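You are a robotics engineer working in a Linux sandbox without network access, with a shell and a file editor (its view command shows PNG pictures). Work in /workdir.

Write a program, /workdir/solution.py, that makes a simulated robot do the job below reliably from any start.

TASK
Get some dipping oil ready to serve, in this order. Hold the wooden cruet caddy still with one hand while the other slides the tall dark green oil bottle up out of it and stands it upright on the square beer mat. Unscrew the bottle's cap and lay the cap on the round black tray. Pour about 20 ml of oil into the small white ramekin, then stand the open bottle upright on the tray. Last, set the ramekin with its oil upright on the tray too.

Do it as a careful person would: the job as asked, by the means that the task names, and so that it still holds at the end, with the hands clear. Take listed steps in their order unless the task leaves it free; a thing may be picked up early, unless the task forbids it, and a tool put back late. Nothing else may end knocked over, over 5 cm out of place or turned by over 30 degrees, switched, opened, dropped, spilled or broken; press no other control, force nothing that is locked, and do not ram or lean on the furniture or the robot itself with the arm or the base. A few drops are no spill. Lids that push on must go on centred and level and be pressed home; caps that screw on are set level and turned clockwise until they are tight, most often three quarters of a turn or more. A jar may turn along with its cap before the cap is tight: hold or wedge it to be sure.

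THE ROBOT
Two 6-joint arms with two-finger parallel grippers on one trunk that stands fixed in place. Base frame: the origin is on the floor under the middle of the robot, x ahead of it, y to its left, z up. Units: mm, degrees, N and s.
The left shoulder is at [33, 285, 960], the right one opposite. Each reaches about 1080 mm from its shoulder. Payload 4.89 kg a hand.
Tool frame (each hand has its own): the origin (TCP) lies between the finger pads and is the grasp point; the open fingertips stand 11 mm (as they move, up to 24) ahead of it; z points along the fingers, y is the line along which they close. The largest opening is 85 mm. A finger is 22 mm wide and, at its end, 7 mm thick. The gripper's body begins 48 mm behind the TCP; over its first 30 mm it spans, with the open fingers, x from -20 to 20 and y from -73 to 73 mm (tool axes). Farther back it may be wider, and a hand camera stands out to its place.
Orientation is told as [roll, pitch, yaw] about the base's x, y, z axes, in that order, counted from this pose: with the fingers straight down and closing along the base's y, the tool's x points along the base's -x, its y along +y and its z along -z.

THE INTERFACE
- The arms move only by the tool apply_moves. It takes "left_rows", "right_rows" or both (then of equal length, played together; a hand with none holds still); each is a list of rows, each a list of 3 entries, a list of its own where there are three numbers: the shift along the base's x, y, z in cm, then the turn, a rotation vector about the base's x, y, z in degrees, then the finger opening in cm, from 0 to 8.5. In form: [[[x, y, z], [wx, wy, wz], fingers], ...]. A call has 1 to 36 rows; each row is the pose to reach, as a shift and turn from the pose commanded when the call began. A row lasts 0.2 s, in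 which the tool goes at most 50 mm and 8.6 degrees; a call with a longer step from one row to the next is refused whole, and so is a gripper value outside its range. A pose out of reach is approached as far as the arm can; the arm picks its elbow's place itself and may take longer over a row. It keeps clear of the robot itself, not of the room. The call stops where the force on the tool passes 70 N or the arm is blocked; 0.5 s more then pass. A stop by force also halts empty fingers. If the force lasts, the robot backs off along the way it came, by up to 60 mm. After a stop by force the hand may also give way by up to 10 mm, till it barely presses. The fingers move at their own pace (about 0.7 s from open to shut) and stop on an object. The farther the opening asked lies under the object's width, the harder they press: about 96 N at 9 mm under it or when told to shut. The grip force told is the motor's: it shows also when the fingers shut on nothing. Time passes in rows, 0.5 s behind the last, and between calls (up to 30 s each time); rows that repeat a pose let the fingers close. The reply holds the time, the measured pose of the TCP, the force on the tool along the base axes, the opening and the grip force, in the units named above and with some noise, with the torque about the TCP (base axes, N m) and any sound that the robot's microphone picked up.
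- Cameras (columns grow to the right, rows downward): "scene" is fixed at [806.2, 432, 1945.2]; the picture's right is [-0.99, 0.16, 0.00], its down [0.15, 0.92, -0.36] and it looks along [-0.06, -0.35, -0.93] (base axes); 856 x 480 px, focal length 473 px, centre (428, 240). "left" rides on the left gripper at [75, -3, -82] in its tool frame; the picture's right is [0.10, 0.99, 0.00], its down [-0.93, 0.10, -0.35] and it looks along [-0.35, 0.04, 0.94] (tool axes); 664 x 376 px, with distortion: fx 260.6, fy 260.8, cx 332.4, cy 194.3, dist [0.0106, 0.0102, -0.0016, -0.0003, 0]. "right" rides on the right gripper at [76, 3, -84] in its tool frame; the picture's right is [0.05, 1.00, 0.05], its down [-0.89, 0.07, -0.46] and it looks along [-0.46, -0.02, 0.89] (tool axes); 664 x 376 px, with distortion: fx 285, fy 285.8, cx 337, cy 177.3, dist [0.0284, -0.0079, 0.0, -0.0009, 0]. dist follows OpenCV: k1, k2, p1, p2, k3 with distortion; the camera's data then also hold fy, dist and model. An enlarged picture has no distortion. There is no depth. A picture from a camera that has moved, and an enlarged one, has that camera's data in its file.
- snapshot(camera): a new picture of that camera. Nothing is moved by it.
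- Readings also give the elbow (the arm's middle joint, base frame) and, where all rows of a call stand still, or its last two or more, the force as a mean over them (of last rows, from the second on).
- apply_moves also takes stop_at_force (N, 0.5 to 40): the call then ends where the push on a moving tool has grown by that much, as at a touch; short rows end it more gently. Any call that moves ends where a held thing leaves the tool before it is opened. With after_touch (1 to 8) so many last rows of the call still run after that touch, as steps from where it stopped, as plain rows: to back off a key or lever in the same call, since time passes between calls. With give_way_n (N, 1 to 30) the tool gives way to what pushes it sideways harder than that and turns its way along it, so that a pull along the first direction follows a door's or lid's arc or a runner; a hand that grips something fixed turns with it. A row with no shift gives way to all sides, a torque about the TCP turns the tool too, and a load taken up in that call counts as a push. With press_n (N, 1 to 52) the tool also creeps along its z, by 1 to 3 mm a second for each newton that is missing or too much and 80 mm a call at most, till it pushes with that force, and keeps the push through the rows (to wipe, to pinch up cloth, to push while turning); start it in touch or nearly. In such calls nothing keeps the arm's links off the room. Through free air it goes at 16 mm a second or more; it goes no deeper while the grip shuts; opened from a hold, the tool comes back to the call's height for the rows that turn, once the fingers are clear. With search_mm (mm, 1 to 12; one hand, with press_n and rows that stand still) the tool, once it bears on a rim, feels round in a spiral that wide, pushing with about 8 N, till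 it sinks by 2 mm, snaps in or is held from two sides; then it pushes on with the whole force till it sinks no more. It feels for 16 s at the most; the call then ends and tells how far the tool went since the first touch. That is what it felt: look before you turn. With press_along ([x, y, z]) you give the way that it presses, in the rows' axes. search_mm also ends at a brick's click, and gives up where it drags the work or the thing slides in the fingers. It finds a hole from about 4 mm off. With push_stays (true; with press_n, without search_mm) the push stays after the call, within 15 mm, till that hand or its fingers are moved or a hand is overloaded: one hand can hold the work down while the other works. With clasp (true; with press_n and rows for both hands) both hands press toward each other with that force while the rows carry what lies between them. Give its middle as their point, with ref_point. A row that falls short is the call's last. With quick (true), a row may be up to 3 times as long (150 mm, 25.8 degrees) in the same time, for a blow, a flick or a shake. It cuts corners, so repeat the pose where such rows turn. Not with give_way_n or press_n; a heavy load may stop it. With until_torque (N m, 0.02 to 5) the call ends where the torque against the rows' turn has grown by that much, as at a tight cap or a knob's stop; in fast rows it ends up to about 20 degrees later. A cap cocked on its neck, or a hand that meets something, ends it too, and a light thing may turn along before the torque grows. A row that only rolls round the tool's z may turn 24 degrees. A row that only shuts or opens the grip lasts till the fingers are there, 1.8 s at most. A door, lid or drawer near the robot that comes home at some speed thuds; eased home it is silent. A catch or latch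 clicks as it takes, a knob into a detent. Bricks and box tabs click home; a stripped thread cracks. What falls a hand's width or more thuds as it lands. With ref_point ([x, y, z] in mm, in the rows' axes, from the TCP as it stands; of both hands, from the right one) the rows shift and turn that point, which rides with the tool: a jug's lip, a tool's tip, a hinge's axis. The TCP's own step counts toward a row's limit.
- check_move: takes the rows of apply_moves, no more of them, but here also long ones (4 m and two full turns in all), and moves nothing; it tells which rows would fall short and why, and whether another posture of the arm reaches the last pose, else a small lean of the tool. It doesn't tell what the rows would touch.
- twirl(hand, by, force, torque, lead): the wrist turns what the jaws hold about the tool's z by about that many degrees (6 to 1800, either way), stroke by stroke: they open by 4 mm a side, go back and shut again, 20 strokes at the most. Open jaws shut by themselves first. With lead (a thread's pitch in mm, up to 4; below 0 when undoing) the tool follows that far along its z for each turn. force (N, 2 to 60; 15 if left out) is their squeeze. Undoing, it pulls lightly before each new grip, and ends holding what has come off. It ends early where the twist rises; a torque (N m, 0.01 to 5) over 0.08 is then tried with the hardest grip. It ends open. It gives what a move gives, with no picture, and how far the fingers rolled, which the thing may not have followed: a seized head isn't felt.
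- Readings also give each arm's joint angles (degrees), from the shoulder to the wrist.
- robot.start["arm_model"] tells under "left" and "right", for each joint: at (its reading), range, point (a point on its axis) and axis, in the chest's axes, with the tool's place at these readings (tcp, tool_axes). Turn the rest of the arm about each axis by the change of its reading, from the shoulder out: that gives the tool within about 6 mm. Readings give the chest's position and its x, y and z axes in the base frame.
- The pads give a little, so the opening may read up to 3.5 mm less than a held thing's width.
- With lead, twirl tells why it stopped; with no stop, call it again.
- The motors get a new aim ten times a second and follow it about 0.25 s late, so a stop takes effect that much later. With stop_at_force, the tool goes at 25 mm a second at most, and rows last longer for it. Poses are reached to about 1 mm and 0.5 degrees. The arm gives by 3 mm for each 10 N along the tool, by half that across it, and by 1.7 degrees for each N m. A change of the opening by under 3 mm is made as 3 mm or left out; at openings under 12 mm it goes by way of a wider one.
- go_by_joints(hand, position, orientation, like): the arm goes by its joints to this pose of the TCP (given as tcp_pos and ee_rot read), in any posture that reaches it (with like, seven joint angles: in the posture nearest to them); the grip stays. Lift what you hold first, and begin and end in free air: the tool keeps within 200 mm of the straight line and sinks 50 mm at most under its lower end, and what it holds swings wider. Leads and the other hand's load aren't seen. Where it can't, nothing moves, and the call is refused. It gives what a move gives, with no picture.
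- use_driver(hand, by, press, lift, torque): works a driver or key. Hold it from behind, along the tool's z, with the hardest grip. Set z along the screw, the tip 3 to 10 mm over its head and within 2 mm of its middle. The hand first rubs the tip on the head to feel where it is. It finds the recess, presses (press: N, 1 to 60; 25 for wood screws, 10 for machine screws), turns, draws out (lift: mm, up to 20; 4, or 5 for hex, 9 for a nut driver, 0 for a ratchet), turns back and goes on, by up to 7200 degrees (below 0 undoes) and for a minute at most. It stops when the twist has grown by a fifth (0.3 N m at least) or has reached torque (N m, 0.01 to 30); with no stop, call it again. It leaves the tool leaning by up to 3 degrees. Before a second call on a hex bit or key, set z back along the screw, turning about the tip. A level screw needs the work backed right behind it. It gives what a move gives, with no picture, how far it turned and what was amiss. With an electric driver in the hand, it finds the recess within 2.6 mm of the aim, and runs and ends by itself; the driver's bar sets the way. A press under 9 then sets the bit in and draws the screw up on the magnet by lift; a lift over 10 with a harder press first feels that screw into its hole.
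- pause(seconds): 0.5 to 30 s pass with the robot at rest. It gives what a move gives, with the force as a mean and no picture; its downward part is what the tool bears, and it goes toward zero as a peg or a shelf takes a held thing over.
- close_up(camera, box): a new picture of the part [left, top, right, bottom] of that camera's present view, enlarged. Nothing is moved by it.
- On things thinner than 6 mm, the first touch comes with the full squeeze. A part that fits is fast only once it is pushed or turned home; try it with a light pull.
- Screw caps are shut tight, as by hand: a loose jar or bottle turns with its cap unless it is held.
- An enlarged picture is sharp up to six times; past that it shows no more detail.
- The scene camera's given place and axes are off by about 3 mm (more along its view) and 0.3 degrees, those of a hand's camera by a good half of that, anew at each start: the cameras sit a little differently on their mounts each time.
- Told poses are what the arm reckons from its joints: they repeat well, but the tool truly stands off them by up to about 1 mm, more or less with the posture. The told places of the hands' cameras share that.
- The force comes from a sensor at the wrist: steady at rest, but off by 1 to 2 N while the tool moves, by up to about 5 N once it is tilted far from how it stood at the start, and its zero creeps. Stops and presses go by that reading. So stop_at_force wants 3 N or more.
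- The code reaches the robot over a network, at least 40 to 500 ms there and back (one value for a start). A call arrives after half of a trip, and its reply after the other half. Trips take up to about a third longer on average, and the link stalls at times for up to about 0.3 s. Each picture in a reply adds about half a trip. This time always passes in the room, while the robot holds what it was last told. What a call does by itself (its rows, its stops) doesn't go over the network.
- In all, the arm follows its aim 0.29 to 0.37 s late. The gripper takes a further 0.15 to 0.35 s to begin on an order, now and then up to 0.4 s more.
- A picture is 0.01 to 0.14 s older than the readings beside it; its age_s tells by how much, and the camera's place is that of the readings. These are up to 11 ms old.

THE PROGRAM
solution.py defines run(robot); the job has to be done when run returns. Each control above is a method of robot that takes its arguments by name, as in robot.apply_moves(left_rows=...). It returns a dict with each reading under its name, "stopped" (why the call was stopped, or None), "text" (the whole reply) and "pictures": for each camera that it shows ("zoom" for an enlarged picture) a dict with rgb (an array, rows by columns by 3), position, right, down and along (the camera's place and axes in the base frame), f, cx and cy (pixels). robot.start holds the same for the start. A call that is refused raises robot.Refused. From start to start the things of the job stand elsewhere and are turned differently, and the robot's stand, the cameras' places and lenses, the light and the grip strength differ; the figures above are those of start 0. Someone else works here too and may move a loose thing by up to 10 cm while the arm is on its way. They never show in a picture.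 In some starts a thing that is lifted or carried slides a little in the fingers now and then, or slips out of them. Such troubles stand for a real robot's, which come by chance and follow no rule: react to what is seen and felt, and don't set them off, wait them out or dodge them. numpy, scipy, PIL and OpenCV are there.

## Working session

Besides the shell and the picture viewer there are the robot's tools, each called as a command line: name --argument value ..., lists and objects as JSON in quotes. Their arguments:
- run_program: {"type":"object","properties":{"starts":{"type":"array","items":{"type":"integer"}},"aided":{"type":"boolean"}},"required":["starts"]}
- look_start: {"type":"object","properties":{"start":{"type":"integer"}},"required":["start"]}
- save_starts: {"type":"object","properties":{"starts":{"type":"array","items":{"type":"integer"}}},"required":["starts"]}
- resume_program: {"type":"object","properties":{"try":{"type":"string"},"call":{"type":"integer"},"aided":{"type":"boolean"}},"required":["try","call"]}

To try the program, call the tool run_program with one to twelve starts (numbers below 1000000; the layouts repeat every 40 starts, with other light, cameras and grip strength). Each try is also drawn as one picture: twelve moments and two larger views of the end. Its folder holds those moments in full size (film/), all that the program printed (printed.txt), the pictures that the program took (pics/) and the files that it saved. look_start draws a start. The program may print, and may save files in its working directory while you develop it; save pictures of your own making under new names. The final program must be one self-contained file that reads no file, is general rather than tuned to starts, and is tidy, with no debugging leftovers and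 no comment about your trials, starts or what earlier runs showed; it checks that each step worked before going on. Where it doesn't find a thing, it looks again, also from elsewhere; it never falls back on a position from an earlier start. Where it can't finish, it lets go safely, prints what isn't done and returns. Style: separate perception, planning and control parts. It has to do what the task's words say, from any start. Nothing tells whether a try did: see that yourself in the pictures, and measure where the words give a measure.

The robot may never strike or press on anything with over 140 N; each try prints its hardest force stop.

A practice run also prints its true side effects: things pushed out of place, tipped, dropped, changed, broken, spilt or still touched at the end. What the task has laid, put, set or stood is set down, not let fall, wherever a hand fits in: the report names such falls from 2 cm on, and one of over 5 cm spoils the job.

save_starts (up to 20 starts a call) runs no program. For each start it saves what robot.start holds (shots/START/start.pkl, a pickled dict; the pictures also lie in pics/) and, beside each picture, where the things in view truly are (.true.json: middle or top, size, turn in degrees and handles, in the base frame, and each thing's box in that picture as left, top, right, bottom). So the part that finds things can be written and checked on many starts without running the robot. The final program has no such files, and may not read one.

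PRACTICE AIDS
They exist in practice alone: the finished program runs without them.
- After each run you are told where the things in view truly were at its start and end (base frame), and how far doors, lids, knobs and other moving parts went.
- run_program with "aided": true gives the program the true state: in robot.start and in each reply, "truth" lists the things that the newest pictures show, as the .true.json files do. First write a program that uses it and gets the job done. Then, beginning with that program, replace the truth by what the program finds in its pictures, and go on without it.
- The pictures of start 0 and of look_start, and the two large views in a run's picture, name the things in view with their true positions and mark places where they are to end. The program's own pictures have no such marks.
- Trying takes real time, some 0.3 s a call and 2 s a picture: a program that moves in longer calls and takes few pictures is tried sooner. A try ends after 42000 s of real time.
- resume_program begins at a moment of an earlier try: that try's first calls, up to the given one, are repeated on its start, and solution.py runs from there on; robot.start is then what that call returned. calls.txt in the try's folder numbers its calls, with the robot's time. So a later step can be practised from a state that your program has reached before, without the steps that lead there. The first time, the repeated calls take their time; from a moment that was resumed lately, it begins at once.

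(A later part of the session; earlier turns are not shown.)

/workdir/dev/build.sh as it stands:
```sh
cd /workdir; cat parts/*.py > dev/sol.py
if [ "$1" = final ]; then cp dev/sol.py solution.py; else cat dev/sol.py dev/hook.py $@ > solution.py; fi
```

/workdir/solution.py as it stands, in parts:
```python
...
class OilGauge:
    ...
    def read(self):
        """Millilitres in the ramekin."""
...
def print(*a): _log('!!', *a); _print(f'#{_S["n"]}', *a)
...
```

```bash
cd /workdir && sed -n '1,12p;/^def sample/,$p' parts/10_see.py; cat parts/12_clutter.py
```

```text
# =============================================================================
# Perception
# =============================================================================

class View:
    """A picture with the camera that took it."""

    def __init__(self, camera, picture):
        self.camera = camera
        self.rgb = np.asarray(picture["rgb"])
        self.size = np.array(self.rgb.shape[1::-1])
        axes = np.column_stack([picture["right"], picture["down"], picture["along"]])
def sample(image, uv, outside=None):
    """Bilinear samples of an image; beyond its border they repeat it, or take the value given."""
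    flat = uv.reshape(-1, 2).astype(np.float32)
    padded = np.resize(flat, (len(flat) // 1024 + 1, 1024, 2))
    border = cv2.BORDER_REPLICATE if outside is None else cv2.BORDER_CONSTANT
    values = cv2.remap(image.astype(np.float32, copy=False), padded, None, cv2.INTER_LINEAR,
                       borderMode=border, borderValue=(outside or 0,) * 4)
    return values.reshape((-1,) + image.shape[2:])[:len(flat)].reshape(uv.shape[:-1] + image.shape[2:])


# How the inner side of an edge differs from the outer one, as weights of log red, green and blue.
WHITER, LIGHTER, DARKER, GREYER, WARMER, UNLIKE = range(6)
CONTRASTS = np.array([(0, .4, .6), (.6, .4, 0), (-.6, -.2, -.2), (-1.3, .1, .7),
                      (1.3, .5, -1.5), (.4, .3, .3)], np.float32)


class Outline:
    """The edges by which a thing is recognised.

    Each is a point and a direction on a rod; the edge is that rod's right-hand
    silhouette.  It shows when the line of sight has a positive share along its facing.
    The roughness is how far the edges that a picture shows may lie off on the whole;
    the chance is the share of them that mere grain may seem to have; the step is how
    finely it has to be searched for.
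    """

    def __init__(self, *pieces, roughness=0.3, chance=0.3, step=4.0):
        self.roughness, self.chance, self.step = roughness, chance, step
        columns = [np.concatenate(column) for column in zip(*pieces)]
        self.points, self.tangents, self.radii, self.kinds, self.facings = columns
        self.middle = (self.points.min(0) + self.points.max(0)) / 2

    @staticmethod
    def piece(curve, kind, radius=0.0, facing=(0, 0, 0)):
        points, tangents = curve
        return (points, tangents, np.broadcast_to(radius, len(points)),
                np.full(len(points), kind), np.broadcast_to(facing, points.shape))

    @staticmethod
    def rod(curve, kind, radius):
        return [Outline.piece((curve[0], sign * curve[1]), kind, radius) for sign in (1, -1)]

    def about(self, point):
        """The same outline in a frame whose origin is that point."""
        other = copy(self)
        other.points, other.middle = self.points - point, self.middle - point
        return other

    def seen(self, view, pose):
        """Edge points, their pixels, outward pixel normals, and which of them show."""
        centres = transform(pose, self.points)
        sight = unit(centres - view.eye)
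        tangents = unit(rotate(pose, self.tangents))
        outward = np.cross(sight, tangents)
        points = centres + self.radii[:, None] * unit(outward)
        uv, depth = view.project(points)
        along = unit(view.project(points + tangents)[0] - uv)
        shows = ((np.sum(rotate(pose, self.facings) * sight, -1) >= 0)
                 & (norm(outward) > 0.22) & (depth > 30.0))
        return points, uv, np.stack([-along[..., 1], along[..., 0]], -1), shows


def radial(curve):
    return unit(curve[0] * (1, 1, 0))


def ramekin_outline():
    rim = ring(RAMEKIN_RADIUS - RAMEKIN_BEAD, RAMEKIN_HEIGHT - RAMEKIN_BEAD, 56)
    foot = ring(40.2, 3.0, 40)
    return Outline(Outline.piece(rim, WHITER, RAMEKIN_BEAD, radial(rim) - 0.06 * EZ),
                   Outline.piece((rim[0][::2], -rim[1][::2]), UNLIKE, RAMEKIN_BEAD, -radial(rim)[::2]),
                   Outline.piece(foot, WHITER, 3.0, -radial(foot) + 0.1 * EZ))


def mat_outline():
    corners = np.array(rectangle(MAT_HALF, MAT_HALF, MAT_THICKNESS))
    return Outline(*[Outline.piece(resample([0.88 * a + 0.12 * b, 0.12 * a + 0.88 * b], 6.0), WHITER)
                     for a, b in zip(corners[:-1], corners[1:])])


def tray_outline():
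    return Outline(Outline.piece(ring(TRAY_RADIUS - 2.0, TRAY_RIM - 2.0, 72), GREYER, 2.0), roughness=2.0)


def caddy_outline():
    pieces = Outline.rod(resample(handle_curve(), 22.0), WARMER, ROD_RADIUS)
    inner = resample(rectangle(*(CADDY_HALF - CADDY_BOARD), CADDY_WALL - 1.0)[::-1], 19.0)
    outer = resample(rectangle(*CADDY_HALF, CADDY_WALL - 1.0), 20.5)
    return Outline(*pieces, Outline.piece(inner, LIGHTER),
                   Outline.piece(outer, UNLIKE, facing=np.cross(outer[1], EZ)), roughness=1.0)


def bottle_outline(capped, lowest=0.0):
    """The bottle from a height up: a caddy hides what is below its wall."""
    axis = resample([(lowest + 10.0) * EZ, 284.0 * EZ], 9.0)
    pieces = Outline.rod(axis, DARKER, np.interp(axis[0][:, 2], *BOTTLE_PROFILE.T))
    if capped:
        top = ring(CAP_RADIUS - 0.3, CAP_TOP, 16)
        pieces += Outline.rod(resample([297.0 * EZ, 314.0 * EZ], 5.0), UNLIKE, CAP_RADIUS)
        pieces += [Outline.piece(top, UNLIKE, facing=facing) for facing in (-EZ, -radial(top))]
    else:
        lip, collar = ring(11.0, BOTTLE_HEIGHT, 16), ring(11.0, 293.5, 28)
        pieces += Outline.rod(resample([288.5 * EZ, 292.5 * EZ], 1.0), WHITER, COLLAR_RADIUS)
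        pieces += [Outline.piece(ring(10.3, BOTTLE_HEIGHT, 28), DARKER, facing=-EZ),
                   Outline.piece((lip[0], -lip[1]), DARKER, facing=EZ - 0.5 * radial(lip)),
                   Outline.piece(collar, DARKER, facing=-radial(collar))]
    if not lowest:
        foot = ring(26.5, 1.0, 20)
        pieces.append(Outline.piece(foot, DARKER, facing=-radial(foot)))
    return Outline(*pieces, roughness=0.8)


def cap_outline():
    return Outline(Outline.piece(ring(CAP_RADIUS - 0.2, CAP_HEIGHT, 28), UNLIKE),
                   *Outline.rod(resample([3.0 * EZ, 20.0 * EZ], 4.0), UNLIKE, CAP_RADIUS), chance=0.52)


def menu_outline():
    corners, up, pieces = menu_corners(), MENU_HEIGHT * EZ, []
    for panel, (a, b) in enumerate(zip(corners[:-1], corners[1:])):
        borders = [(a, b), (b + up, a + up)] + [[(a + up, a)], [], [(b, b + up)]][panel]
        for border, side in product(borders, (1, -1)):
            step = 14.0 if border[0][2] == border[1][2] else 28.0
            pieces.append(Outline.piece(resample(border[::side], step), WHITER, facing=side * np.cross(EZ, b - a)))
    return Outline(*pieces, step=10.0)


OUTLINES = {"ramekin": ramekin_outline(), "mat": mat_outline(), "tray": tray_outline(),
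            "caddy": caddy_outline(), "cap": cap_outline(), "menu": menu_outline()}
SEARCH_TILE, DIRECTIONS = 60.0, 24
PULL_REACHES = (7.0, 5.0, 4.0, 3.0, 2.0, 2.0)
SLIDE = "xzYX"      # how the bottle can shift and turn between fingers that close along its y
NO_SLIDE = np.array([1.0, 1.0, 0.15, 0.05])     # how far it may be off, in these ways, without having slid,
BODY_SLIDE = np.array([5.0, 20.0, 6.0, 0.05])   # after a slide,
TAPER_SLIDE = np.array([6.0, 3.0, 14.0, 5.0])   # and when the fingers have caught it by its shoulder
LEAST_SLIDE = np.array([6.0, 7.0, 1.8, 1.8])    # that is worth making up for
IN_VIEW = 0.35      # the least share of an outline that has to show


def edge_agreement(colour, kind, normals, at=None, faint=0.02):
    """How well the gradient of one contrast fits outward normals: 0 .. 1, at pixels or everywhere."""
    channel = colour @ CONTRASTS[kind]
    slope = np.dstack([cv2.Sobel(channel, cv2.CV_32F, *order, scale=-1 / 8) for order in ((1, 0), (0, 1))])
    if at is not None:
        slope = sample(slope, at)
    slope /= np.sqrt(np.sum(slope * slope, -1, keepdims=True) + np.float32(faint ** 2))
    cosine = slope @ normals.T.astype(np.float32) if at is None else np.sum(slope * normals, -1)
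    square = np.square(cosine if kind == UNLIKE else np.maximum(cosine, 0))
    return square * square


def nudge(pose, freedom, amounts):
    """A pose changed in its own frame: shifted (x, y, z), turned (X, Y, Z), or made wider (w) or taller (t) in percent."""
    for letter, amount in zip(freedom, amounts):
        if letter in "wt":
            pose = pose @ frame(axes=np.diag(1 + amount / 100 * (EZ if letter == "t" else EX + EY)))
        else:
            axis = np.eye(3)["xyz".index(letter.lower())]
            pose = pose @ (slide(axis, amount) if letter.islower() else turn(axis, amount))
    return pose


def nearest_edges(colour, outline, uv, normals, reach):
    """For each edge of an outline: how many pixels outward the picture's edge lies, and its strength."""
    offsets = np.linspace(-reach, reach, 33)
    profile = np.exp(sample(colour, uv[:, None] + offsets[:, None] * normals[:, None]))
    profile /= profile.mean(1, keepdims=True)
    slope = -np.gradient(np.einsum("msc,mc->ms", profile, CONTRASTS[outline.kinds]), offsets, axis=1)
    slope = np.where(outline.kinds[:, None] == UNLIKE, np.abs(slope), slope)
    peaks = (slope[:, 1:-1] >= slope[:, :-2]) & (slope[:, 1:-1] > slope[:, 2:])
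    merit = peaks * np.maximum(slope[:, 1:-1], 0) * (1 - 0.7 * (offsets[1:-1] / reach) ** 2)
    rows, peak = np.arange(len(uv)), merit.argmax(1) + 1
    before, top, after = (slope[rows, peak + k] for k in (-1, 0, 1))
    fraction = np.clip(0.5 * (after - before) / np.maximum(2 * top - before - after, 1e-6), -1, 1)
    return offsets[peak] + fraction * (offsets[1] - offsets[0]), merit.max(1)


@dataclass
class Sighting:
    """Where a camera saw a thing or, with no camera, where it is remembered."""
    pose: np.ndarray
    doubt: np.ndarray       # covariance of the position
    match: float = 0.6      # share of the edges in sight that were found
    in_sight: float = 1.0   # share of the outline that nothing hides
    camera: str = None
    chance: float = 0.3

    @property
    def merit(self):
        return (self.match - self.chance) * self.in_sight ** 0.5

    @property
    def convincing(self):
        return self.in_sight > IN_VIEW and self.merit > 0.25


class Look:
    """An outline laid over a view near a pose; the balls may hide parts of it."""

    def __init__(self, view, outline, pose, balls):
        self.view, self.outline = view, outline
        middle = transform(pose, outline.middle[None])[0]
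        self.distance, self.scale = norm(middle - view.eye), view.pixels_per_mm(middle)
        self.colour, self.nearness = view.log_colour(blur=max(0.7, 0.4 * self.scale)), view.nearness(balls)
        self.camera_doubt = 1.5 + 0.003 * self.distance
        self.shrink = min(1.0, 2.0 / outline.step / self.scale)

    @cached_property
    def votes(self):
        """For each kind and direction of edge, a coarse map of where the view shows one; the last kind is blank."""
        colour = self.view.log_colour(self.shrink, 1.0)
        height, width = colour.shape[:2]
        mask = cv2.resize(self.nearness, (width, height), interpolation=cv2.INTER_NEAREST)[..., None] * self.distance < 1
        normals = heading(np.arange(DIRECTIONS) * 360.0 / DIRECTIONS)[:, :2]
        votes = np.zeros((len(CONTRASTS) + 1, DIRECTIONS, height + 2, width + 2), np.int8)
        for kind in np.unique(self.outline.kinds):
            votes[kind, :, 1:-1, 1:-1] = np.moveaxis((edge_agreement(colour, kind, normals) - 0.2) * 100 * mask, -1, 0)
        return votes

    def scores(self, poses, steps=np.zeros((1, 2))):
        """The votes for the outline at each of the poses, shifted by each of the level steps."""
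        points, uv, normal, shows = self.outline.seen(self.view, poses)
        if np.mean(np.all((uv > 0) & (uv < self.view.size), -1)) < 0.15:
            return np.zeros((len(poses), len(steps)), np.int32)
        height, width = self.votes.shape[2:]
        drift = np.stack([self.view.project(points + axis)[0] - uv for axis in (EX, EY)], -1) * self.shrink
        pixel = np.float32((uv + 0.5) * self.shrink + 1.0)[..., None] + np.float32(drift) @ np.float32(steps.T)
        direction = np.round(azimuth(normal) * DIRECTIONS / 360.0).astype(int) % DIRECTIONS
        layer = np.where(shows, self.outline.kinds, len(CONTRASTS)) * DIRECTIONS + direction
        index = (np.int32(layer[..., None]) * height + np.int32(np.clip(pixel[..., 1, :], 0, height - 1))) * width
        index += np.int32(np.clip(pixel[..., 0, :], 0, width - 1))
        return self.votes.take(index).sum(1, dtype=np.int32)

    def pulls(self, pose, freedom, reach):
        """For each edge: how far the view's edge lies outward, its weight, and how far the freedoms move it."""
        points, uv, normals, shows = self.outline.seen(self.view, pose)
        moved = [self.outline.seen(self.view, nudge(pose, letter, [0.1]))[1] - uv for letter in freedom]
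        gap, strength = nearest_edges(self.colour, self.outline, uv, normals, max(reach * self.scale, 2.0))
        weight = shows * self.view.shows(points, self.nearness) * np.minimum(strength / 0.03, 1.0)
        return gap / self.scale, weight, np.einsum("kmc,mc->mk", moved, normals) / (0.1 * self.scale)

    def tally(self, pose):
        """Which edges face the camera, which of these nothing hides, and which of those the view has."""
        points, uv, normals, shows = self.outline.seen(self.view, pose)
        gap, strength = nearest_edges(self.colour, self.outline, uv, normals, max(3.0 * self.scale, 2.5))
        agreement = np.zeros(len(uv))
        for kind in np.unique(self.outline.kinds):
            own = self.outline.kinds == kind
            agreement[own] = edge_agreement(self.colour, kind, normals[own], (uv + gap[:, None] * normals)[own], 0.012)
        visible = shows & self.view.shows(points, self.nearness)
        return shows, visible, visible & (strength > 0) & (np.abs(gap) < 0.5 + 1.2 * self.scale) & (agreement > 0.5)

    def refine(self, pose, freedom):
        """Pulls the outline onto the edges of the view."""
        for reach in PULL_REACHES:
            gap, weight, slope = self.pulls(pose, freedom, reach)
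            pose = nudge(pose, freedom, robust_step(gap, weight, slope, reach, np.full(len(freedom), 0.01)))
        shows, visible, found = self.tally(pose)
        slope = self.pulls(pose, "xyz" + freedom.strip("xyz"), 0.0)[2][found]
        slope /= (self.outline.roughness + 0.1 / self.scale) * max(shows.sum(), 1) ** 0.5
        doubt = np.linalg.inv(slope.T @ slope + 1e-4 * np.eye(slope.shape[1]))[:3, :3]
        doubt = pose[:3, :3] @ doubt @ pose[:3, :3].T + self.camera_doubt ** 2 * np.eye(3)
        return Sighting(pose, doubt, found.sum() / max(visible.sum(), 1), visible.sum() / max(shows.sum(), 1),
                        self.view.camera, self.outline.chance)

    def sight(self, poses, reach, freedom):
        """The best fit of the outline at the first of the poses or near any."""
        return max((self.refine(pose, freedom) for pose in (poses[0], *search([self], poses, reach))),
                   key=lambda fit: fit.merit)


def search(looks, poses, reach, keep=3):
    """The poses, each shifted level by up to reach (x, y), that get the most votes in the looks."""
    reach, matches, found = np.broadcast_to(reach, 2), [], []
    steps = grid(*[spread(min(half, SEARCH_TILE / 2), looks[0].outline.step) for half in reach])
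    for tile in grid(spread(reach[0], SEARCH_TILE), spread(reach[1], SEARCH_TILE)):
        total = sum(look.scores(frame((*tile, 0)) @ poses, steps) for look in looks)
        which, step = np.unravel_index(total.argmax(), total.shape)
        matches.append((total.max(), frame((*tile + steps[step], 0)) @ poses[which]))
    for score, pose in sorted(matches, key=lambda match: -match[0]):
        if score > 0 and len(found) < keep and all(norm(origin(pose - other)) > 15.0 for other in found):
            found.append(pose)
    return found


def robust_step(gap, weight, slope, reach, stiffness, so_far=0.0):
    """The change that best closes most of the gaps, against springs that pull all changes back to nothing."""
    change = np.zeros(len(stiffness))
    for _ in range(6):
        trusted = slope.T * weight / (1 + ((gap - slope @ change) / (0.35 * reach)) ** 2) ** 2
        change = np.linalg.solve(trusted @ slope + np.diag(stiffness), trusted @ gap - stiffness * so_far)
    return change


def settle(looks, pose, freedom, play, guess=0.0):
    """Pulls an outline, with about this play, onto the edges of several looks; returns the merit and the change.

    As the cameras' places are not known exactly, each look may see the outline shifted by a little of its own.
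    """
    count = len(freedom)
    stiffness = (2.0 / np.r_[play, np.repeat([look.camera_doubt for look in looks], 3)]) ** 2
    amounts = np.r_[guess + np.zeros(count), np.zeros(3 * len(looks))]

    def as_seen():
        return zip(looks, nudge(pose, freedom, amounts) @ frame(amounts[count:].reshape(-1, 3)))

    for reach in PULL_REACHES:
        gaps, weights, slopes = zip(*[look.pulls(seen, freedom + "xyz", reach) for look, seen in as_seen()])
        slope = np.c_[np.vstack(slopes)[:, :count], block_diag(*[part[:, count:] for part in slopes])]
        amounts += robust_step(np.concatenate(gaps), np.concatenate(weights), slope, reach, stiffness, amounts)
    _, visible, found = np.hstack([look.tally(seen) for look, seen in as_seen()])
    return found.sum() - 0.3 * visible.sum() - 0.15 * stiffness @ amounts ** 2, amounts[:count]


def fit_slide(looks, pose, play):
    """How the bottle has slid, with about this play, and how many more edges fit that way than with no slide."""
    guesses = grid(*map(spread, 3.0 * play, (4.0, 4.0, 1.2, 1.5)))
    poses = pose @ frame(guesses[:, :2] @ (EX, EZ)) @ turn(EY, guesses[:, 2]) @ turn(EX, guesses[:, 3])
    votes = [sum(look.scores(batch)[:, 0] for look in looks) for batch in np.array_split(poses, 1 + len(poses) // 500)]
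    scores = np.concatenate(votes) / 100 - 0.3 * norm(guesses / play) ** 2
    fits, guess = [settle(looks, pose, SLIDE, NO_SLIDE)], np.zeros(4)
    for _ in range(5):
        fits.append(settle(looks, pose, SLIDE, play, guess))
        scores[norm((guesses - guess) / play) < 0.9] = -np.inf
        guess = guesses[scores.argmax()]
    merit, amounts = max(fits, key=lambda fit: fit[0])
    return amounts, merit - max(fit[0] for fit in fits if fit is fits[0] or norm(fit[1] / LEAST_SLIDE) < 1.0)


def variants(name, pose):
    """The ways a thing can be turned where it stands, and what a fit may change about them."""
    if name == "caddy":
        return pose @ turn(EZ, np.arange(0.0, 180.0, 5.0)), "xyZ"
    if name == "mat":
        return pose @ turn(EZ, np.arange(0.0, 90.0, 7.5)), "xyZ"
    return pose[None], "xy"


TABLE_X, TABLE_Y = np.arange(440.0, 1350.0, 8.0), np.arange(-800.0, 1000.0, 8.0)
TABLE_REACH = np.ptp(TABLE_X) / 2, np.ptp(TABLE_Y) / 2


def outside_hull(corners, points):
    """How far points lie outside the level convex hull of the corners."""
    sides = ConvexHull(corners[:, :2]).equations
    return (points[..., :2] @ sides[:, :2].T + sides[:, 2]).max(-1)


def speck_contrast(view, feet):
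    """How much a patch of the cap's size, at each of these places, differs from an even ground around it."""
    colour = view.log_colour(blur=max(0.7, view.pixels_per_mm(feet.mean(0))))
    inner, outer = (sample(colour, view.project(feet[:, None] + circle)[0])
                    for circle in (np.vstack([ring(3.0, 20.0, 4)[0], ring(9.0, 20.0, 10)[0]]), ring(32.0, 20.0, 16)[0]))
    ground = np.median(outer, 1, keepdims=True)
    return norm(np.maximum(inner - ground, 0.4 * (ground - inner))).mean(1) - np.percentile(norm(outer - ground), 75, 1)


def lying_cap(view, foot):
    """The sighting, near a place, of the cap on its side: a patch of fine ribs that run along its axis."""
    steps = spread(36.0, 0.25)
    feet = foot + grid(steps, steps, [0.0])
    patch = sample(view.log_colour(blur=0.7)[..., 1], view.project(feet + 18.0 * EZ)[0]).reshape(len(steps), -1)
    along_x, along_y = np.gradient(patch - cv2.GaussianBlur(patch, (0, 0), 4.0))
    ribs = np.dstack([along_y ** 2 - along_x ** 2, -2 * along_x * along_y])     # their direction, at twice the angle
    ribs /= norm(ribs)[..., None] + 0.012 ** 2
    ribs = cv2.GaussianBlur(ribs, (0, 0), 24.0, borderType=cv2.BORDER_CONSTANT).reshape(-1, 2)
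    middle, sight = norm(ribs).argmax(), view.eye - foot
    doubt = (2.0 + 7.0 * norm(sight[:2]) / sight[2]) ** 2 * np.eye(3)
    return Sighting(upright(feet[middle], azimuth(ribs[middle]) / 2), doubt, norm(ribs[middle]), 1.0, view.camera, 0.17)


def find_menu(views, table_z, balls):
    """The pose of the standing menu that best fits all the views, or None; the balls may hide parts of it."""
    outline, middle = OUTLINES["menu"], frame((TABLE_X.mean(), TABLE_Y.mean(), table_z))
    poses = np.array([nudge(middle, "Zwt", (yaw, size, size)) for yaw, size in product(range(0, 180, 6), (-6, 0, 6))])
    fits = [(30.0, None)]
    for pose in search([Look(view, outline, middle, balls) for view in views], poses, TABLE_REACH, 5):
        looks = [Look(view, outline, pose, balls) for view in views]
        for _ in range(4):
            merit, amounts = settle(looks, pose, "xyZwt", (10.0, 10.0, 5.0, 3.0, 3.0))
            pose = nudge(pose, "xyZwt", amounts)
            fits.append((merit, pose))
    return max(fits, key=lambda fit: fit[0])[1]


def looks_bare(view, feet, balls):
    """Which of these places on the table a view shows with no sharp edge near them."""
    sharp = cv2.morphologyEx(view.log_colour(blur=0.7), cv2.MORPH_GRADIENT, np.ones((3, 3)))[..., 1] > 0.3
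    near = cv2.dilate(np.uint8(sharp), cv2.getStructuringElement(cv2.MORPH_ELLIPSE, (7, 7)))
    return view.shows(feet, view.nearness(balls)) & (sample(near, view.project(feet)[0]) < 0.5)
```

```bash
cd /workdir && sed -n '1,330p' parts/20_plan.py
```

```text
# =============================================================================
# Planning
# =============================================================================

FAR = 45.0                  # clearances are not told apart beyond this
LEAST_CLEARANCE, ROUTE_CLEARANCE, ARM_GAP, LINK_PADDING = 2.0, 22.0, 16.0, 6.0
ROOM_START = 350.0          # from here on ahead, the arms keep between the sides of the work
MAX_OVERREACH = 90.0        # or, where they have to, go this far past them
MAX_JOINT_STEP = 30.0
MAX_STRETCH = 1060.0        # from the foot of an arm to a thing on the table
MAX_STRAY = 105.0           # how far someone may move a thing while an arm is on its way to it
LIFT = 36.0


def joint_steps(angles):
    return np.abs(np.diff(angles, axis=-2, prepend=angles[..., :1, :])).max(-1)


class Space:
    """The room as one arm has to move in it; others are the balls of the other arm."""

    def __init__(self, world, hand, without=(), others=None):
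        if others is None:
            others = world.arm_balls(OTHER[hand]) if OTHER[hand] in world.held else NO_BALLS
        load = world.held.get(hand, ())[:1]
        balls = np.vstack([world.thing_balls((*without, *load)), world.clutter, others + (0, 0, 0, ARM_GAP)])
        fine = balls[:, 3] <= GRAIN
        self.fine, self.coarse = cKDTree(balls[fine, :3]), balls[~fine]
        self.world, self.hand, self.arm = world, hand, world.arms[hand]

    def distance(self, balls):
        """The gap between each of the balls and the nearest obstacle on the table."""
        points, radii = balls[..., :3].reshape(-1, 3), balls[..., 3].ravel()
        gaps = self.fine.query(points, distance_upper_bound=FAR + 55.0)[0] - GRAIN
        for first in range(0, len(points) if len(self.coarse) else 0, 4000):
            part = slice(first, first + 4000)
            gaps[part] = np.minimum(gaps[part], (cdist(points[part], self.coarse[:, :3]) - self.coarse[:, 3]).min(1))
        return np.minimum(gaps - radii, FAR).reshape(balls.shape[:-1])

    def sweep(self, poses, gear):
        """The balls of the arm and its gear at tool poses."""
        return np.concatenate([self.arm.posture(poses)[1] + (0, 0, 0, LINK_PADDING), placed(poses, gear)], -2)

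    def clearance(self, poses, gear):
        """The least gap to the table and the things at tool poses, and how far the arm is past the work's sides."""
        balls, (low, high) = self.sweep(poses, gear), self.world.sides
        x, y, z, radius = np.moveaxis(balls, -1, 0)
        gaps = np.minimum(self.distance(balls), np.maximum(z - self.world.table_z - 3.0, ROOM_START - x) - radius)
        return gaps.min(-1), (np.minimum(np.maximum(low - y, y - high), x - ROOM_START) + radius).max(-1, initial=0.0)

    def leeway(self, paths):
        """The least leeway of the joints along paths (..., N, 4, 4); below zero where they jump."""
        angles = self.arm.posture(paths)[0]
        return np.where(joint_steps(angles) < MAX_JOINT_STEP, self.arm.leeway(angles), -1.0).min(-1)

    def rate(self, paths, gear, merits=0.0):
        """Adds to the merits of paths (K, N, 4, 4) for room and ease; -inf if they cannot be followed."""
        leeway = self.leeway(paths)
        merits = np.where(leeway > 0, merits + np.interp(leeway, (0, 12, 45), (0, 9, 15)), -np.inf)
        alive = np.isfinite(merits)
        if alive.any():
            room, overreach = self.clearance(paths[alive], gear)
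            merits[alive] += np.interp(room.min(-1), (LEAST_CLEARANCE, 12, FAR), (4, 24, 36), left=-np.inf)
            merits[alive] -= np.interp(overreach.max(-1), (0, MAX_OVERREACH), (0, 30), right=np.inf)
        for hand, position in self.world.dead_ends:
            merits -= (hand == self.hand) * np.interp(norm(origin(paths) - position).min(-1), (0, 250), (50, 0))
        return merits


class Router:
    """Finds a clear way between two tool poses; a load never leans more than it does at the ends."""

    def __init__(self, space, start, goal, gear):
        self.space, self.ends, self.gear = space, np.array([start, goal]), gear
        room, overreach = space.clearance(self.ends, gear)
        if room[1] < -ARM_GAP / 2 or space.leeway(goal[None]) < 0:
            raise Failure(f"the {space.hand} hand has no room at its goal")
        self.end_room, self.overreach = room - 2.5, overreach.max() + 1.0
        self.end_leeway = min(space.leeway(self.ends[:, None]).min() - 1.0, 0.0)
        self.chance = np.random.default_rng(len(space.world.dead_ends))

    def advance(self, a, b):
        """The poses of the straight way from a to b as far as it is clear, and whether all of it is."""
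        path = line([a, b], 12.0, 3.5)
        angles = self.space.arm.posture(path)[0]
        good = (self.space.arm.leeway(angles) > self.end_leeway) & (joint_steps(angles) < MAX_JOINT_STEP)
        apart = norm(origin(path)[:, None] - origin(self.ends))
        needed = np.minimum((self.end_room + 0.12 * apart).min(-1), ROUTE_CLEARANCE)
        for first in range(0, len(path), 12):
            part = slice(first, first + 12)
            room, overreach = self.space.clearance(path[part], self.gear)
            good[part] &= (room >= needed[part]) & (overreach < self.overreach)
            if not good[part].all():
                return path[:max(good.argmin() - 1, 1)], False
        return path, True

    def grow(self, tree, target):
        """Extends a tree, a list of (pose, parent), toward a pose; returns the new branch and whether it got there."""
        marks = np.array([0 * EZ, -200.0 * EZ, 100.0 * EX])
        gaps = norm(transform(np.array([pose for pose, _ in tree]), marks) - transform(target, marks)).sum(-1)
        node = tree[gaps.argmin()]
        path, arrived = self.advance(node[0], target)
        if len(path) > 1:
            node = (path[-1], node)
            tree.append(node)
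        branch = []
        while node:
            branch.append(node[0])
            node = node[1]
        return branch, arrived

    def straighten(self, way):
        for _ in range(3):
            fine, way = line(way[::-1], 50.0, 15.0), [way[-1]]
            while len(fine) > 1:
                reached = next((i for i in range(len(fine) - 1, 1, -1) if self.advance(fine[0], fine[i])[1]), 1)
                way, fine = way + [fine[reached]], fine[reached:]
        return np.array(way[::-1])

    def find(self):
        """Waypoints: straight, in a low hop, or from random trees that grow from both ends, ever wider and higher."""
        start, goal = self.ends
        for way in [self.ends] + [[start, *slide(EZ, hop) @ self.ends, goal] for hop in (14.0, 38.0)]:
            if all(self.advance(*leg)[1] for leg in zip(way[:-1], way[1:])):
                return way
        climb = 0.5 if self.space.hand in self.space.world.held else 2.0
        trees = [[(end, None)] for end in self.ends]
        for count in range(1500):
            self.overreach = max(self.overreach, np.interp(count, (100, 700), (0, MAX_OVERREACH)))
            scatter, height = min(70.0 + 0.5 * count, 200.0), min(40.0 + climb * count, 480.0)
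            via = blend(*self.ends, self.chance.uniform(-0.25, 1.25, 1).clip(0, 1))[0]
            shift = (*self.chance.normal(0, scatter, 2) * self.chance.uniform(0.1, 1.2), self.chance.uniform(0, height))
            spin = self.chance.normal(0, scatter / 7 if count % 5 else scatter / 2)
            via = frame(origin(via) + shift, (turn(EZ, spin) @ via)[:3, :3])
            first, _ = self.grow(trees[count % 2], via)
            second, joined = self.grow(trees[1 - count % 2], first[0])
            if joined:
                way = first[::-1] + second[1:]
                return self.straighten(way[::-1] if count % 2 else way)
        self.space.world.dead_ends.append((self.space.hand, origin(goal)))
        raise Failure(f"the {self.space.hand} hand finds no clear way")


def cut_short(space, way, gear, name):
    """The first part of a way, which is clear wherever a thing may have been moved with what stands on it."""
    world = space.world
    tops = {part: world.table_z + SOLIDS[part][:, 2].max(initial=0.0) for part in (name, *world.riders(name))}
    for leg in range(1, len(way)):
        path = line(way[leg - 1:leg + 1], 12.0, 3.5)
        balls = space.sweep(path, gear)
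        near = np.any([(outside_hull(world.footprint(part), balls) - balls[..., 3] < MAX_STRAY)
                       & (balls[..., 2] - balls[..., 3] < top + FAR) for part, top in tops.items()], (0, 2))
        if near.any():
            return [*way[:leg], path[max(near.argmax() - 1, 0)]]
    return way


@dataclass
class Grip:
    """A way to hold a thing: the tool's pose in the thing's frame, and the fingers open and shut."""
    thing: str
    pose: np.ndarray
    opening: float
    width: float
    reach: float = 65.0     # length of the straight way in

    @property
    def firm(self):
        """False for a grip on the bottle's body that has slid up toward its shoulder."""
        return self.width < 50.0 or origin(self.pose)[2] < 136.0

    @property
    def gear(self):
        return np.vstack([gripper_balls(self.width), placed(inverse(self.pose), SOLIDS[self.thing])])


def pinch(point, yaw, pitch, depth):
    """The tool pose that has a point between its pads, depth ahead of the TCP."""
    return frame(point) @ tool_axes(yaw, pitch) @ slide(EZ, -depth)


NECK_GRIPS = [Grip("bottle", pinch(height * EZ, 0, pitch, 8), 46.0, 22.0)
              for height, pitch in product((238, 255, 270), (20, 30))]
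BODY_GRIPS = [Grip("bottle", pinch(120 * EZ, 0, 25, 3), 85.0, 54.0, 75.0)]
RIM_GRIPS = [Grip("ramekin", pinch((0, 42.0 * side, RAMEKIN_HEIGHT - 10), 0, pitch, 14), 32.0, 8.0, 50.0)
             for side, pitch in product((1, -1), (44, 55, 72))]
CAP_GRIP = Grip("cap", pinch(CAP_HEIGHT * EZ, 0, 90, 4), 54.0, 28.0, 50.0)
CAP_GRIPS = [Grip("cap", pinch(16 * EZ, 0, pitch, depth), 54.0, 28.0, 50.0) for pitch, depth in ((90, 16), (55, 19))]
LEANING_CAP_GRIP = replace(CAP_GRIP, pose=pinch(16 * EZ, 0, 62, 15))      # the cap then rights itself when let go
STEEP_NECK_GRIP = replace(NECK_GRIPS[2], pose=pinch(252 * EZ, 0, 50, 8))
GRIPS = {"bottle": BODY_GRIPS + NECK_GRIPS[2:4] + [STEEP_NECK_GRIP], "ramekin": RIM_GRIPS, "cap": CAP_GRIPS}
POST_GRIPS = [Grip("caddy", pinch((0, 80.0 * side, height), yaw, pitch, 13), 34.0, 2 * ROD_RADIUS, 55.0)
              for side, height, pitch, yaw in product((1, -1), (125, 170, 220), (20, 38), range(0, 360, 10))]
WALL_GRIPS = [Grip("caddy", pinch(point, azimuth(way * along), pitch, 15), 27.0, CADDY_BOARD, 45.0)
              for point, along in zip(*resample(rectangle(*(CADDY_HALF - CADDY_BOARD / 2), CADDY_WALL - 7), 22.0))
              for way, pitch in product((1, -1), (36, 48, 65))]


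@dataclass
class Stance:
    """How a hand takes a thing or sets it down: the path begins at the grip and lifts the thing clear."""
    merit: float
    hand: str
    grip: Grip
    path: np.ndarray

    @property
    def way_in(self):
        return way_in(self.path[0], self.grip.reach)

    @property
    def place(self):
        return self.path[0] @ inverse(self.grip.pose)

    @property
    def destination(self):
        return self.path[-1] @ inverse(self.grip.pose)

    def moved(self, change):
        return replace(self, path=change @ self.path)

    def sweep(self, space):
        return np.vstack([*space.sweep(self.way_in[::2], gripper_balls(self.grip.opening)),
                          *space.sweep(line(self.path, 30.0, 8.0), self.grip.gear)])


def way_in(poses, reach):
    return poses[..., None, :, :] @ slide(EZ, np.linspace(-reach, 0.0, 7))


def best(options, wanted):
    """The option with the highest merit."""
    choice = max(options, key=lambda option: option.merit, default=None)
    if choice is None:
        raise Failure("no way was found to " + wanted)
    return choice


def ranked(options):
    return sorted(options, key=lambda option: -option.merit)


def stances(space, grip, positions, step=10.0):
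    """All ways to hold a round thing that stands upright at one of the positions."""
    poses = (frame(np.reshape(positions, (-1, 1, 3))) @ turn(EZ, np.arange(-150.0, 150.1, step)) @ grip.pose)
    poses = poses.reshape(-1, 4, 4)
    poses = poses[space.leeway(poses[:, None]) > 0]
    lifts = slide(EZ, (0.0, LIFT)) @ poses[:, None]
    merits = space.rate(lifts[:, 1:], grip.gear, space.rate(way_in(poses, grip.reach)[:, ::2], gripper_balls(grip.opening)))
    return [Stance(merit / 2, space.hand, grip, lift) for merit, lift in zip(merits, lifts) if np.isfinite(merit)]


def favour_direct(space, start, ends):
    """The stances, with less merit for those that the load cannot be carried straight to."""
    paths = np.array([blend(start, end.path[-1], np.linspace(0.1, 0.9, 9)) for end in ends])
    blocked = np.isinf(space.rate(paths, ends[0].grip.gear + (0, 0, 0, 16.0))) if ends else []
    return [replace(end, merit=end.merit - 10.0 * detour) for end, detour in zip(ends, blocked)]


def carrying(world, hand, grips, positions):
    """Ways to take a thing from where it is with a grip that can also set it down at one of the positions."""
    name = grips[0].thing
    space, options = Space(world, hand, [name]), []
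    for grip in grips:
        takes = ranked(stances(space, grip, world.position(name), 5.0))
        if name == "cap" and world.cap_tumbled:
            askew = [abs(take.path[0][:3, 1] @ world.poses["cap"][:3, 0]) for take in takes]
            takes = [replace(take, merit=take.merit - 100.0 * sine) for take, sine in zip(takes, askew)]
        ends = favour_direct(space, takes[0].path[-1], stances(space, grip, positions, 20.0)) if takes else []
        if ends:
            end = max(stance.merit for stance in ends)
            options += [replace(take, merit=min(take.merit, end) + 0.2 * take.merit) for take in takes]
    return options


def extractions(world, hand):
    """Ways to draw the bottle out of the caddy: straight up, or leaning to pass under the handle."""
    space, foot = Space(world, hand, ["bottle"]), world.position("bottle")
    through = world.poses["caddy"][:3, 0]
    yaws, options = np.arange(-120.0, 120.1, 5.0), []
    for grip in NECK_GRIPS:
        ends = mat_stances(space, grip)
        safety = 0.1 * (origin(grip.pose)[2] - 255.0)      # the collar ends a slide
        poses = upright(foot, yaws) @ grip.pose
        merits = space.rate(way_in(poses, grip.reach), gripper_balls(grip.opening))
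        alive = np.isfinite(merits) & bool(ends)
        free_part = SOLIDS["bottle"][SOLIDS["bottle"][:, 2] > 130.0]
        gear = np.vstack([gripper_balls(grip.width), placed(inverse(grip.pose), free_part)])
        for lean, away in ((0, -heading(yaws[alive])), (0, -through), (13, through), (18, through)):
            tip = frame(foot + 8.0 * EZ) @ turn(np.cross(EZ, through), lean) @ frame(-foot)
            rise = line([np.eye(4), tip, slide(EZ, 98.0) @ tip]) @ poses[alive, None]
            leave = frame(np.linspace(10.0, 90.0, 9)[:, None] * away[..., None, :]) @ rise[:, -1:]
            rated = space.rate(leave, grip.gear, space.rate(rise, gear, merits[alive]))
            options += [Stance((merit + max(end.merit for end in ends)) / 4 + safety - 0.3 * lean, hand, grip, path)
                        for merit, path in zip(rated, np.concatenate([rise, leave], 1)) if np.isfinite(merit)]
    return options


def hold_merits(world, hand, grips, others=NO_BALLS, merits=0.0):
    """Adds to the merits of grips of one kind on the caddy; others are the balls of the other arm."""
    poses, alone = world.poses["caddy"] @ np.array([grip.pose for grip in grips]), Space(world, hand, others=NO_BALLS)
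    merits = alone.rate(way_in(poses, grips[0].reach)[:, ::2], gripper_balls(grips[0].opening), 2 * merits)
    return Space(world, hand, ["caddy"], others).rate(poses[:, None], gripper_balls(grips[0].width), merits) / 2


def caddy_holds(world, hand, grips, others):
    return [Stance(merit, hand, grip, world.poses["caddy"] @ grip.pose[None])
            for merit, grip in zip(hold_merits(world, hand, grips, others), grips) if np.isfinite(merit)]


def steadying_holds(world):
    """The holds on the caddy that leave the other hand a way to bring the bottle to the mat."""
    options = []
    for hand in HANDS:
        space, tried = Space(world, hand, ["bottle"]), []
        for take in ranked(extractions(world, hand)):
            wrist = origin(take.path[0] @ slide(EZ, -200.0))
            if len(tried) < 4 and all(norm(wrist - other) > 45.0 for other in tried):
                tried.append(wrist)
                end = best(mat_stances(space, take.grip), "reach the mat")
                sweep = np.vstack([take.sweep(space), end.sweep(space)])
                options += [replace(hold, merit=(hold.merit + 3 * take.merit) / 4 - 4.0 * (hand == tray_hand(world)))
                            for hold in caddy_holds(world, OTHER[hand], POST_GRIPS, sweep)
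                            or caddy_holds(world, OTHER[hand], WALL_GRIPS, sweep)]
    return options


def caddy_slides(world, goal, gap=14.0):
    """Ways to slide the caddy to a pose, held by its wall, that keep a gap from the other things."""
    track = blend(world.poses["caddy"], goal, np.linspace(0.0, 1.0, 7))
```

```bash
cd /workdir && sed -n '331,552p' parts/20_plan.py
```

```text
    border = transform(track, resample(FOOTPRINTS["caddy"], 8.0)[0])
    gaps = np.min([outside_hull(world.footprint(name), border) for name in ("mat", "tray", "ramekin")]
                  + [cKDTree(world.clutter[:, :2]).query(border[..., :2])[0]], (0, 2))
    if gaps.min() < min(gaps[0] - 1.0, gap) or outside_hull(world.table, origin(goal)) > -45.0:
        return []
    options = []
    for hand in HANDS:
        paths = track @ np.array([grip.pose for grip in WALL_GRIPS])[:, None]
        merits = np.where(Space(world, hand).leeway(paths) > 0, 0.0, -np.inf)
        for pose in track:
            merits = hold_merits(world.imagine("caddy", pose), hand, WALL_GRIPS, merits=merits)
        options += [Stance(merit, hand, grip, path)
                    for merit, grip, path in zip(merits, WALL_GRIPS, paths) if np.isfinite(merit)]
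    return options


def plan_caddy_place(world):
    """The least turn and shift of the caddy that brings it and the bottle well within reach of both hands."""
    caddy, options = world.poses["caddy"], []
    nearer = azimuth(world.arms[OTHER[tray_hand(world)]].base - origin(caddy))
    shifts = [0 * EX] + [length * heading(nearer + aside) for length, aside in product((35, 70, 105, 140), (-70, -35, 0, 35))]
    for shift, angle in sorted(product(shifts, spread(75.0, 15.0)), key=lambda move: norm(move[0]) + 0.6 * abs(move[1])):
        slid = world.imagine("caddy", frame(shift) @ caddy @ turn(EZ, angle))
        ways = caddy_slides(world, slid.poses["caddy"])
        holds = ranked(steadying_holds(slid)) if ways else []
        if holds and caddy_returns(slid.imagine("bottle", frame(mat_spots(world)[0])), caddy):
            options.append(replace(ways[0], merit=holds[0].merit))
            if holds[0].merit > 36.0 or len(options) > 8:
                break
    return best(options, "hold the caddy and draw out the bottle").destination


def caddy_returns(world, home):
    """Ways to slide the caddy back, as near to its first pose as it will go."""
    goals = blend(home, world.poses["caddy"], np.linspace(0.0, 0.3, 7))
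    return next(filter(None, (caddy_slides(world, goal, 6.0) for goal in goals if in_place(goal, home))), [])


def in_place(pose, home, slack=1.0):
    change = inverse(home) @ pose
    return norm(origin(change)) < 25.0 * slack and abs(yaw_of(change)) < 15.0 * slack


def vacant(world, name, positions, gap, support=None):
    """The positions at which a thing would keep a gap from the other things."""
    radius, keep = norm(FOOTPRINTS[name]).max(), np.ones(len(positions), bool)
    for other in set(world.poses) - {name, support}:
        keep &= outside_hull(world.footprint(other), positions) > radius + gap
    return positions[keep & (cKDTree(world.clutter[:, :2]).query(positions[:, :2])[0] > radius + gap)]


def mat_spots(world):
    return world.position("mat") + np.vstack([MAT_THICKNESS * EZ, ring(13.0, MAT_THICKNESS, 7)[0]])


def mat_stances(space, grip):
    """Ways to stand the bottle on the mat, off its middle only for the sake of reach."""
    spots = mat_spots(space.world)
    return stances(space, grip, spots[:1], 5.0) or stances(space, grip, spots[1:], 5.0)


def tray_room(world, name):
    """How far from the tray's middle a thing may be, standing on its flat floor."""
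    return TRAY_RADIUS * norm(world.poses["tray"][:3, 0]) - norm(FOOTPRINTS[name]).max() - 16.0


def tray_spots(world, name):
    room = tray_room(world, name) - 22.0
    positions = np.vstack([ring(room, TRAY_FLOOR, 18)[0], ring(room / 2, TRAY_FLOOR, 7)[0]]) + world.position("tray")
    return vacant(world, name, positions, 22.0, "tray")


def tray_stances(space, grip):
    """Ways to set a held thing on the tray; the cap goes down aslant where the arm cannot reach otherwise."""
    spots = tray_spots(space.world, grip.thing)
    return stances(space, grip, spots) or (stances(space, LEANING_CAP_GRIP, spots) if grip.thing == "cap" else [])


def tray_grips(world, hand, name):
    """The grips with which a hand can set a thing on the tray; the bottle's body comes before its neck."""
    space, spots = Space(world, hand, [name], NO_BALLS), tray_spots(world, name)
    grips = [grip for grip in GRIPS[name] if stances(space, grip, spots)]
    if not grips:
        raise Failure(f"no way was found to set the {name} on the tray")
    return BODY_GRIPS if grips[0] is BODY_GRIPS[0] and len(spots_to_take_from(world, hand, BODY_GRIPS)[0]) else grips


def table_spots(world, name, hands, count):
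    """Up to so many free places on the table that these hands may reach, most of them near."""
    positions = grid(TABLE_X[::3], TABLE_Y[::3], [world.table_z])
    positions = positions[outside_hull(world.table, positions) < -norm(FOOTPRINTS[name]).max()]
    positions = vacant(world, name, positions, 14.0)
    stretch = np.max([norm((positions - world.arms[hand].base)[:, :2]) for hand in hands], 0)
    picked = np.int32(np.linspace(0.0, 1.0, count, endpoint=False) ** 1.25 * np.sum(stretch < MAX_STRETCH))
    return positions[np.isin(np.argsort(np.argsort(stretch)), picked)]


def tray_hand(world):
    return min(HANDS, key=lambda hand: norm(world.position("tray") - world.arms[hand].base))


def ramekin_access(world):
    """The merit of the best way to take up the ramekin."""
    return top_merit(take for hand, grip in product(HANDS, RIM_GRIPS)
                     for take in stances(Space(world, hand, ["ramekin"]), grip, world.position("ramekin")))


def ramekin_prospect(world):
    """The merit of the best way to get the ramekin onto the tray, straight or by passing it on."""
    spots, grips = tray_spots(world, "ramekin")[::2], RIM_GRIPS[::3]
    merits = [way.merit for hand in HANDS for way in carrying(world, hand, grips, spots)]
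    space = Space(world, tray_hand(world), ["ramekin"])
    return max(merits or [end.merit - 10.0 for grip in grips for end in stances(space, grip, spots, 20.0)], default=-100.0)


def plan_place(world, hand, ends, prospect, wanted):
    """Chooses among ways to set down a hand's load, also by the prospect of the world that each would leave."""
    here, options = world.tools[hand], []
    ends = favour_direct(Space(world, hand), here, ends)
    for end in ranked(replace(end, merit=end.merit - 0.01 * norm(origin(end.path[0] - here))) for end in ends):
        if prospect is None:
            return end
        if len(options) < 6 and all(norm(origin(end.place - other.place)) > 70.0 for other in options):
            options.append(replace(end, merit=end.merit + prospect(world.imagine(end.grip.thing, end.place))))
    return best(options, wanted)


def plan_tray_place(world, hand, grip):
    """Where to set a thing on the tray so that there is still a way to set down the ramekin."""
    prospect = None if grip.thing == "ramekin" else ramekin_prospect
    return plan_place(world, hand, tray_stances(Space(world, hand), grip), prospect, f"set the {grip.thing} on the tray")


def top_merit(options):
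    return max((option.merit for option in options), default=-np.inf)


def rated_spots(spots, options_at):
    """Those of the places at which there are options, and the best merit at each."""
    merits = np.array([top_merit(options_at(spot)) for spot in spots])
    return spots[np.isfinite(merits)], merits[np.isfinite(merits)]


def spots_to_take_from(world, hand, grips):
    """Places on the table from which a hand can take a thing with one of the grips, and their merits."""
    space = Space(world, hand, [grips[0].thing], NO_BALLS)
    return rated_spots(table_spots(world, grips[0].thing, HANDS, 150),
                       lambda spot: (take for grip in grips for take in stances(space, grip, spot, 15.0)))


def spots_to_pour_at(world, hand):
    """Places on the table at which a hand can pour into the ramekin, and their merits."""
    def ways_at(spot):
        later = world.imagine("ramekin", frame(spot))
        later.held[hand] = "bottle", BODY_GRIPS[0].pose
        return [replace(way, merit=0.6 * way.merit) for way in pourings(later, hand, 1)]

    return rated_spots(table_spots(world, "ramekin", [hand], 30), ways_at)


def relay_stances(space, grip, spots, merits):
    """Ways to set a thing down at one of the places, rated by that and by the merit of the place."""
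    return [replace(give, merit=min(give.merit, merit) + 0.2 * give.merit)
            for spot, merit in zip(spots, merits) for give in stances(space, grip, spot)]


def plan_resting_place(world, hand, grip, prospect):
    """Where a thing is easily set down near by, on the table, the mat or the tray."""
    name = grip.thing
    spots = np.vstack([table_spots(world, name, [hand], 120), tray_spots(world, name),
                       vacant(world, name, mat_spots(world)[:1], 14.0, "mat")])
    ends = [replace(end, merit=end.merit - 0.05 * norm(origin(end.place) - world.position(name)))
            for end in stances(Space(world, hand), grip, spots, 15.0)]
    return plan_place(world, hand, ends, prospect, f"set down the {name}")


def free_drop(world, hand):
    """How far a hand's load is over the ground, or None if it cannot be set straight down there."""
    name, space = world.held[hand][0], Space(world, hand)
    pose = world.poses[name]
    drop = origin(pose)[2] - world.ground(origin(pose))
    way = slide(EZ, np.linspace(0.0, -drop, 12)) @ world.tools[hand]
    clear = (angle_between(pose[:3, 2], EZ) < 5.0 and outside_hull(world.table, world.footprint(name)).max() < 0
             and space.distance(space.sweep(way, world.gear(hand))).min() > 6.0
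             and np.isfinite(space.rate(way_in(way[-1:], 75.0), gripper_balls(85.0))[0]))
    return drop if clear else None


def over_cap(bottle, yaw):
    """The tool pose(s) that grip the cap of a bottle."""
    return bottle @ upright((CAP_TOP - CAP_HEIGHT) * EZ, yaw - yaw_of(bottle)) @ CAP_GRIP.pose


def cap_stances(space, bottle):
    """Ways to take hold of the cap with room for the wrist to go round."""
    poses = over_cap(bottle, np.arange(-180.0, 180.0, 10.0))
    pose = poses[np.abs(space.arm.posture(poses)[0][:, 5]).argmin()]
    gear = np.vstack(placed(turn(EZ, np.arange(0.0, 360.0, 45.0)), gripper_balls(CAP_GRIP.opening)))
    merit = space.rate(way_in(pose, CAP_GRIP.reach)[None, ::6], gear)[0]
    return [Stance(merit, space.hand, CAP_GRIP, way_in(pose, LIFT)[::-6])] if np.isfinite(merit) else []


def plan_unscrewing(world, hand, grip):
    """Where to hold the bottle, just over the table, for the other hand to reach its cap from above."""
    holder, opener = Space(world, hand), Space(world, OTHER[hand], ["bottle"], NO_BALLS)
    spots = grid(TABLE_X[::4], TABLE_Y[::4], [world.table_z + 30.0])
    stretch = norm((spots - opener.arm.base)[:, :2])
    spots = vacant(world, "bottle", spots[(stretch > 600.0) & (stretch < 800.0)], 15.0, "mat")
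    costs = 0.15 * np.maximum(outside_hull(world.table, spots) + 20.0, 0) + 0.02 * norm(spots - holder.arm.base)
    options = []
    for index in np.argsort(costs):
        if len(options) < 10 and cap_stances(opener, frame(spots[index])):
            poses = upright(spots[index], np.arange(-120.0, 120.1, 10.0)) @ grip.pose
            merits = holder.rate(poses[:, None], grip.gear) - costs[index]
            if np.isfinite(merits.max()):
                pose = poses[merits.argmax()]
                beside = Space(world, OTHER[hand], ["bottle"], holder.sweep(pose, gripper_balls(grip.width)))
                options += [Stance(merits.max() + stance.merit, hand, grip, pose[None])
                            for stance in cap_stances(beside, frame(spots[index]))]
    return best(options, "bring the cap within reach")
```

```bash
cd /workdir && sh dev/build.sh final && python - <<'E'
import ast,re,collections
src=open('solution.py').read();t=ast.parse(src)
words=collections.Counter(re.findall(r'[A-Za-z_]\w*',re.sub(r'""".*?"""|#.*?\n','\n',src,flags=re.S)))
names=set()
for n in ast.walk(t):
    if isinstance(n,(ast.FunctionDef,ast.ClassDef)): names.add(n.name)
    elif isinstance(n,ast.Name) and isinstance(n.ctx,ast.Store): names.add(n.id)
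    elif isinstance(n,ast.Attribute) and isinstance(n.ctx,ast.Store): names.add(n.attr)
    elif isinstance(n,ast.alias): names.add(n.asname or n.name)
print('once',[n for n in names if words[n]<2])
for f in ast.walk(t):
    if isinstance(f,ast.FunctionDef):
        st={n.id for n in ast.walk(f) if isinstance(n,ast.Name) and isinstance(n.ctx,ast.Store)}|{a.arg for a in f.args.args}
        ld={n.id for n in ast.walk(f) if isinstance(n,ast.Name) and isinstance(n.ctx,ast.Load)}
        if st-ld-{'_','self'}: print('unused',f.name,st-ld-{'_','self'})
E
awk 'length>120{print FILENAME":"FNR": "$0}' parts/*.py
```

```text
once []
parts/00_base.py:127:     return frame(origin(a) + shares[:, None] * (origin(b) - origin(a)), (turn(turn_between(a, b), shares) @ a)[:, :3, :3])
parts/05_model.py:159:         now, before, after = self.arms[hand].posture(np.array([self.tools[hand], *way.take([at - 1, at + 1], 0, mode="clip")]))[1]
parts/05_model.py:193:         return self.table_z + sum(floor for name, floor in floors.items() if outside_hull(self.footprint(name), position) < 0)
parts/10_see.py:213:     """A pose changed in its own frame: shifted (x, y, z), turned (X, Y, Z), or made wider (w) or taller (t) in percent."""
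parts/10_see.py:273:         mask = cv2.resize(self.nearness, (width, height), interpolation=cv2.INTER_NEAREST)[..., None] * self.distance < 1
parts/14_eyes.py:241:         return [np.ma.array(channel, mask=hidden) for channel in np.moveaxis(sample(view.log_colour(blur=0.8), uv), -1, 0)]
parts/20_plan.py:249:     merits = space.rate(lifts[:, 1:], grip.gear, space.rate(way_in(poses, grip.reach)[:, ::2], gripper_balls(grip.opening)))
parts/20_plan.py:351:     shifts = [0 * EX] + [length * heading(nearer + aside) for length, aside in product((35, 70, 105, 140), (-70, -35, 0, 35))]
parts/20_plan.py:352:     for shift, angle in sorted(product(shifts, spread(75.0, 15.0)), key=lambda move: norm(move[0]) + 0.6 * abs(move[1])):
parts/20_plan.py:443:     return max(merits or [end.merit - 10.0 for grip in grips for end in stances(space, grip, spots, 20.0)], default=-100.0)
parts/20_plan.py:461:     return plan_place(world, hand, tray_stances(Space(world, hand), grip), prospect, f"set the {grip.thing} on the tray")
parts/40_job.py:156:             hands.trace(hand, stance.path[top:] @ inverse(stance.grip.pose) @ hands.grips[hand].pose, stop_at_force=12.0)
parts/40_job.py:249:             ways = tray_stances(Space(world, hand), hands.grips[hand]) if hand else self.ways_to_carry(GRIPS[name], spots())
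parts/40_job.py:291:             if top_merit(way for hand in HANDS for way in carrying(later, hand, GRIPS["bottle"], mat_spots(later))) > 35.0:
parts/40_job.py:302:             hand = self.take("bottle", lambda: best(self.ways_to_carry(NECK_GRIPS, mat_spots(world)), "take the bottle"))
```

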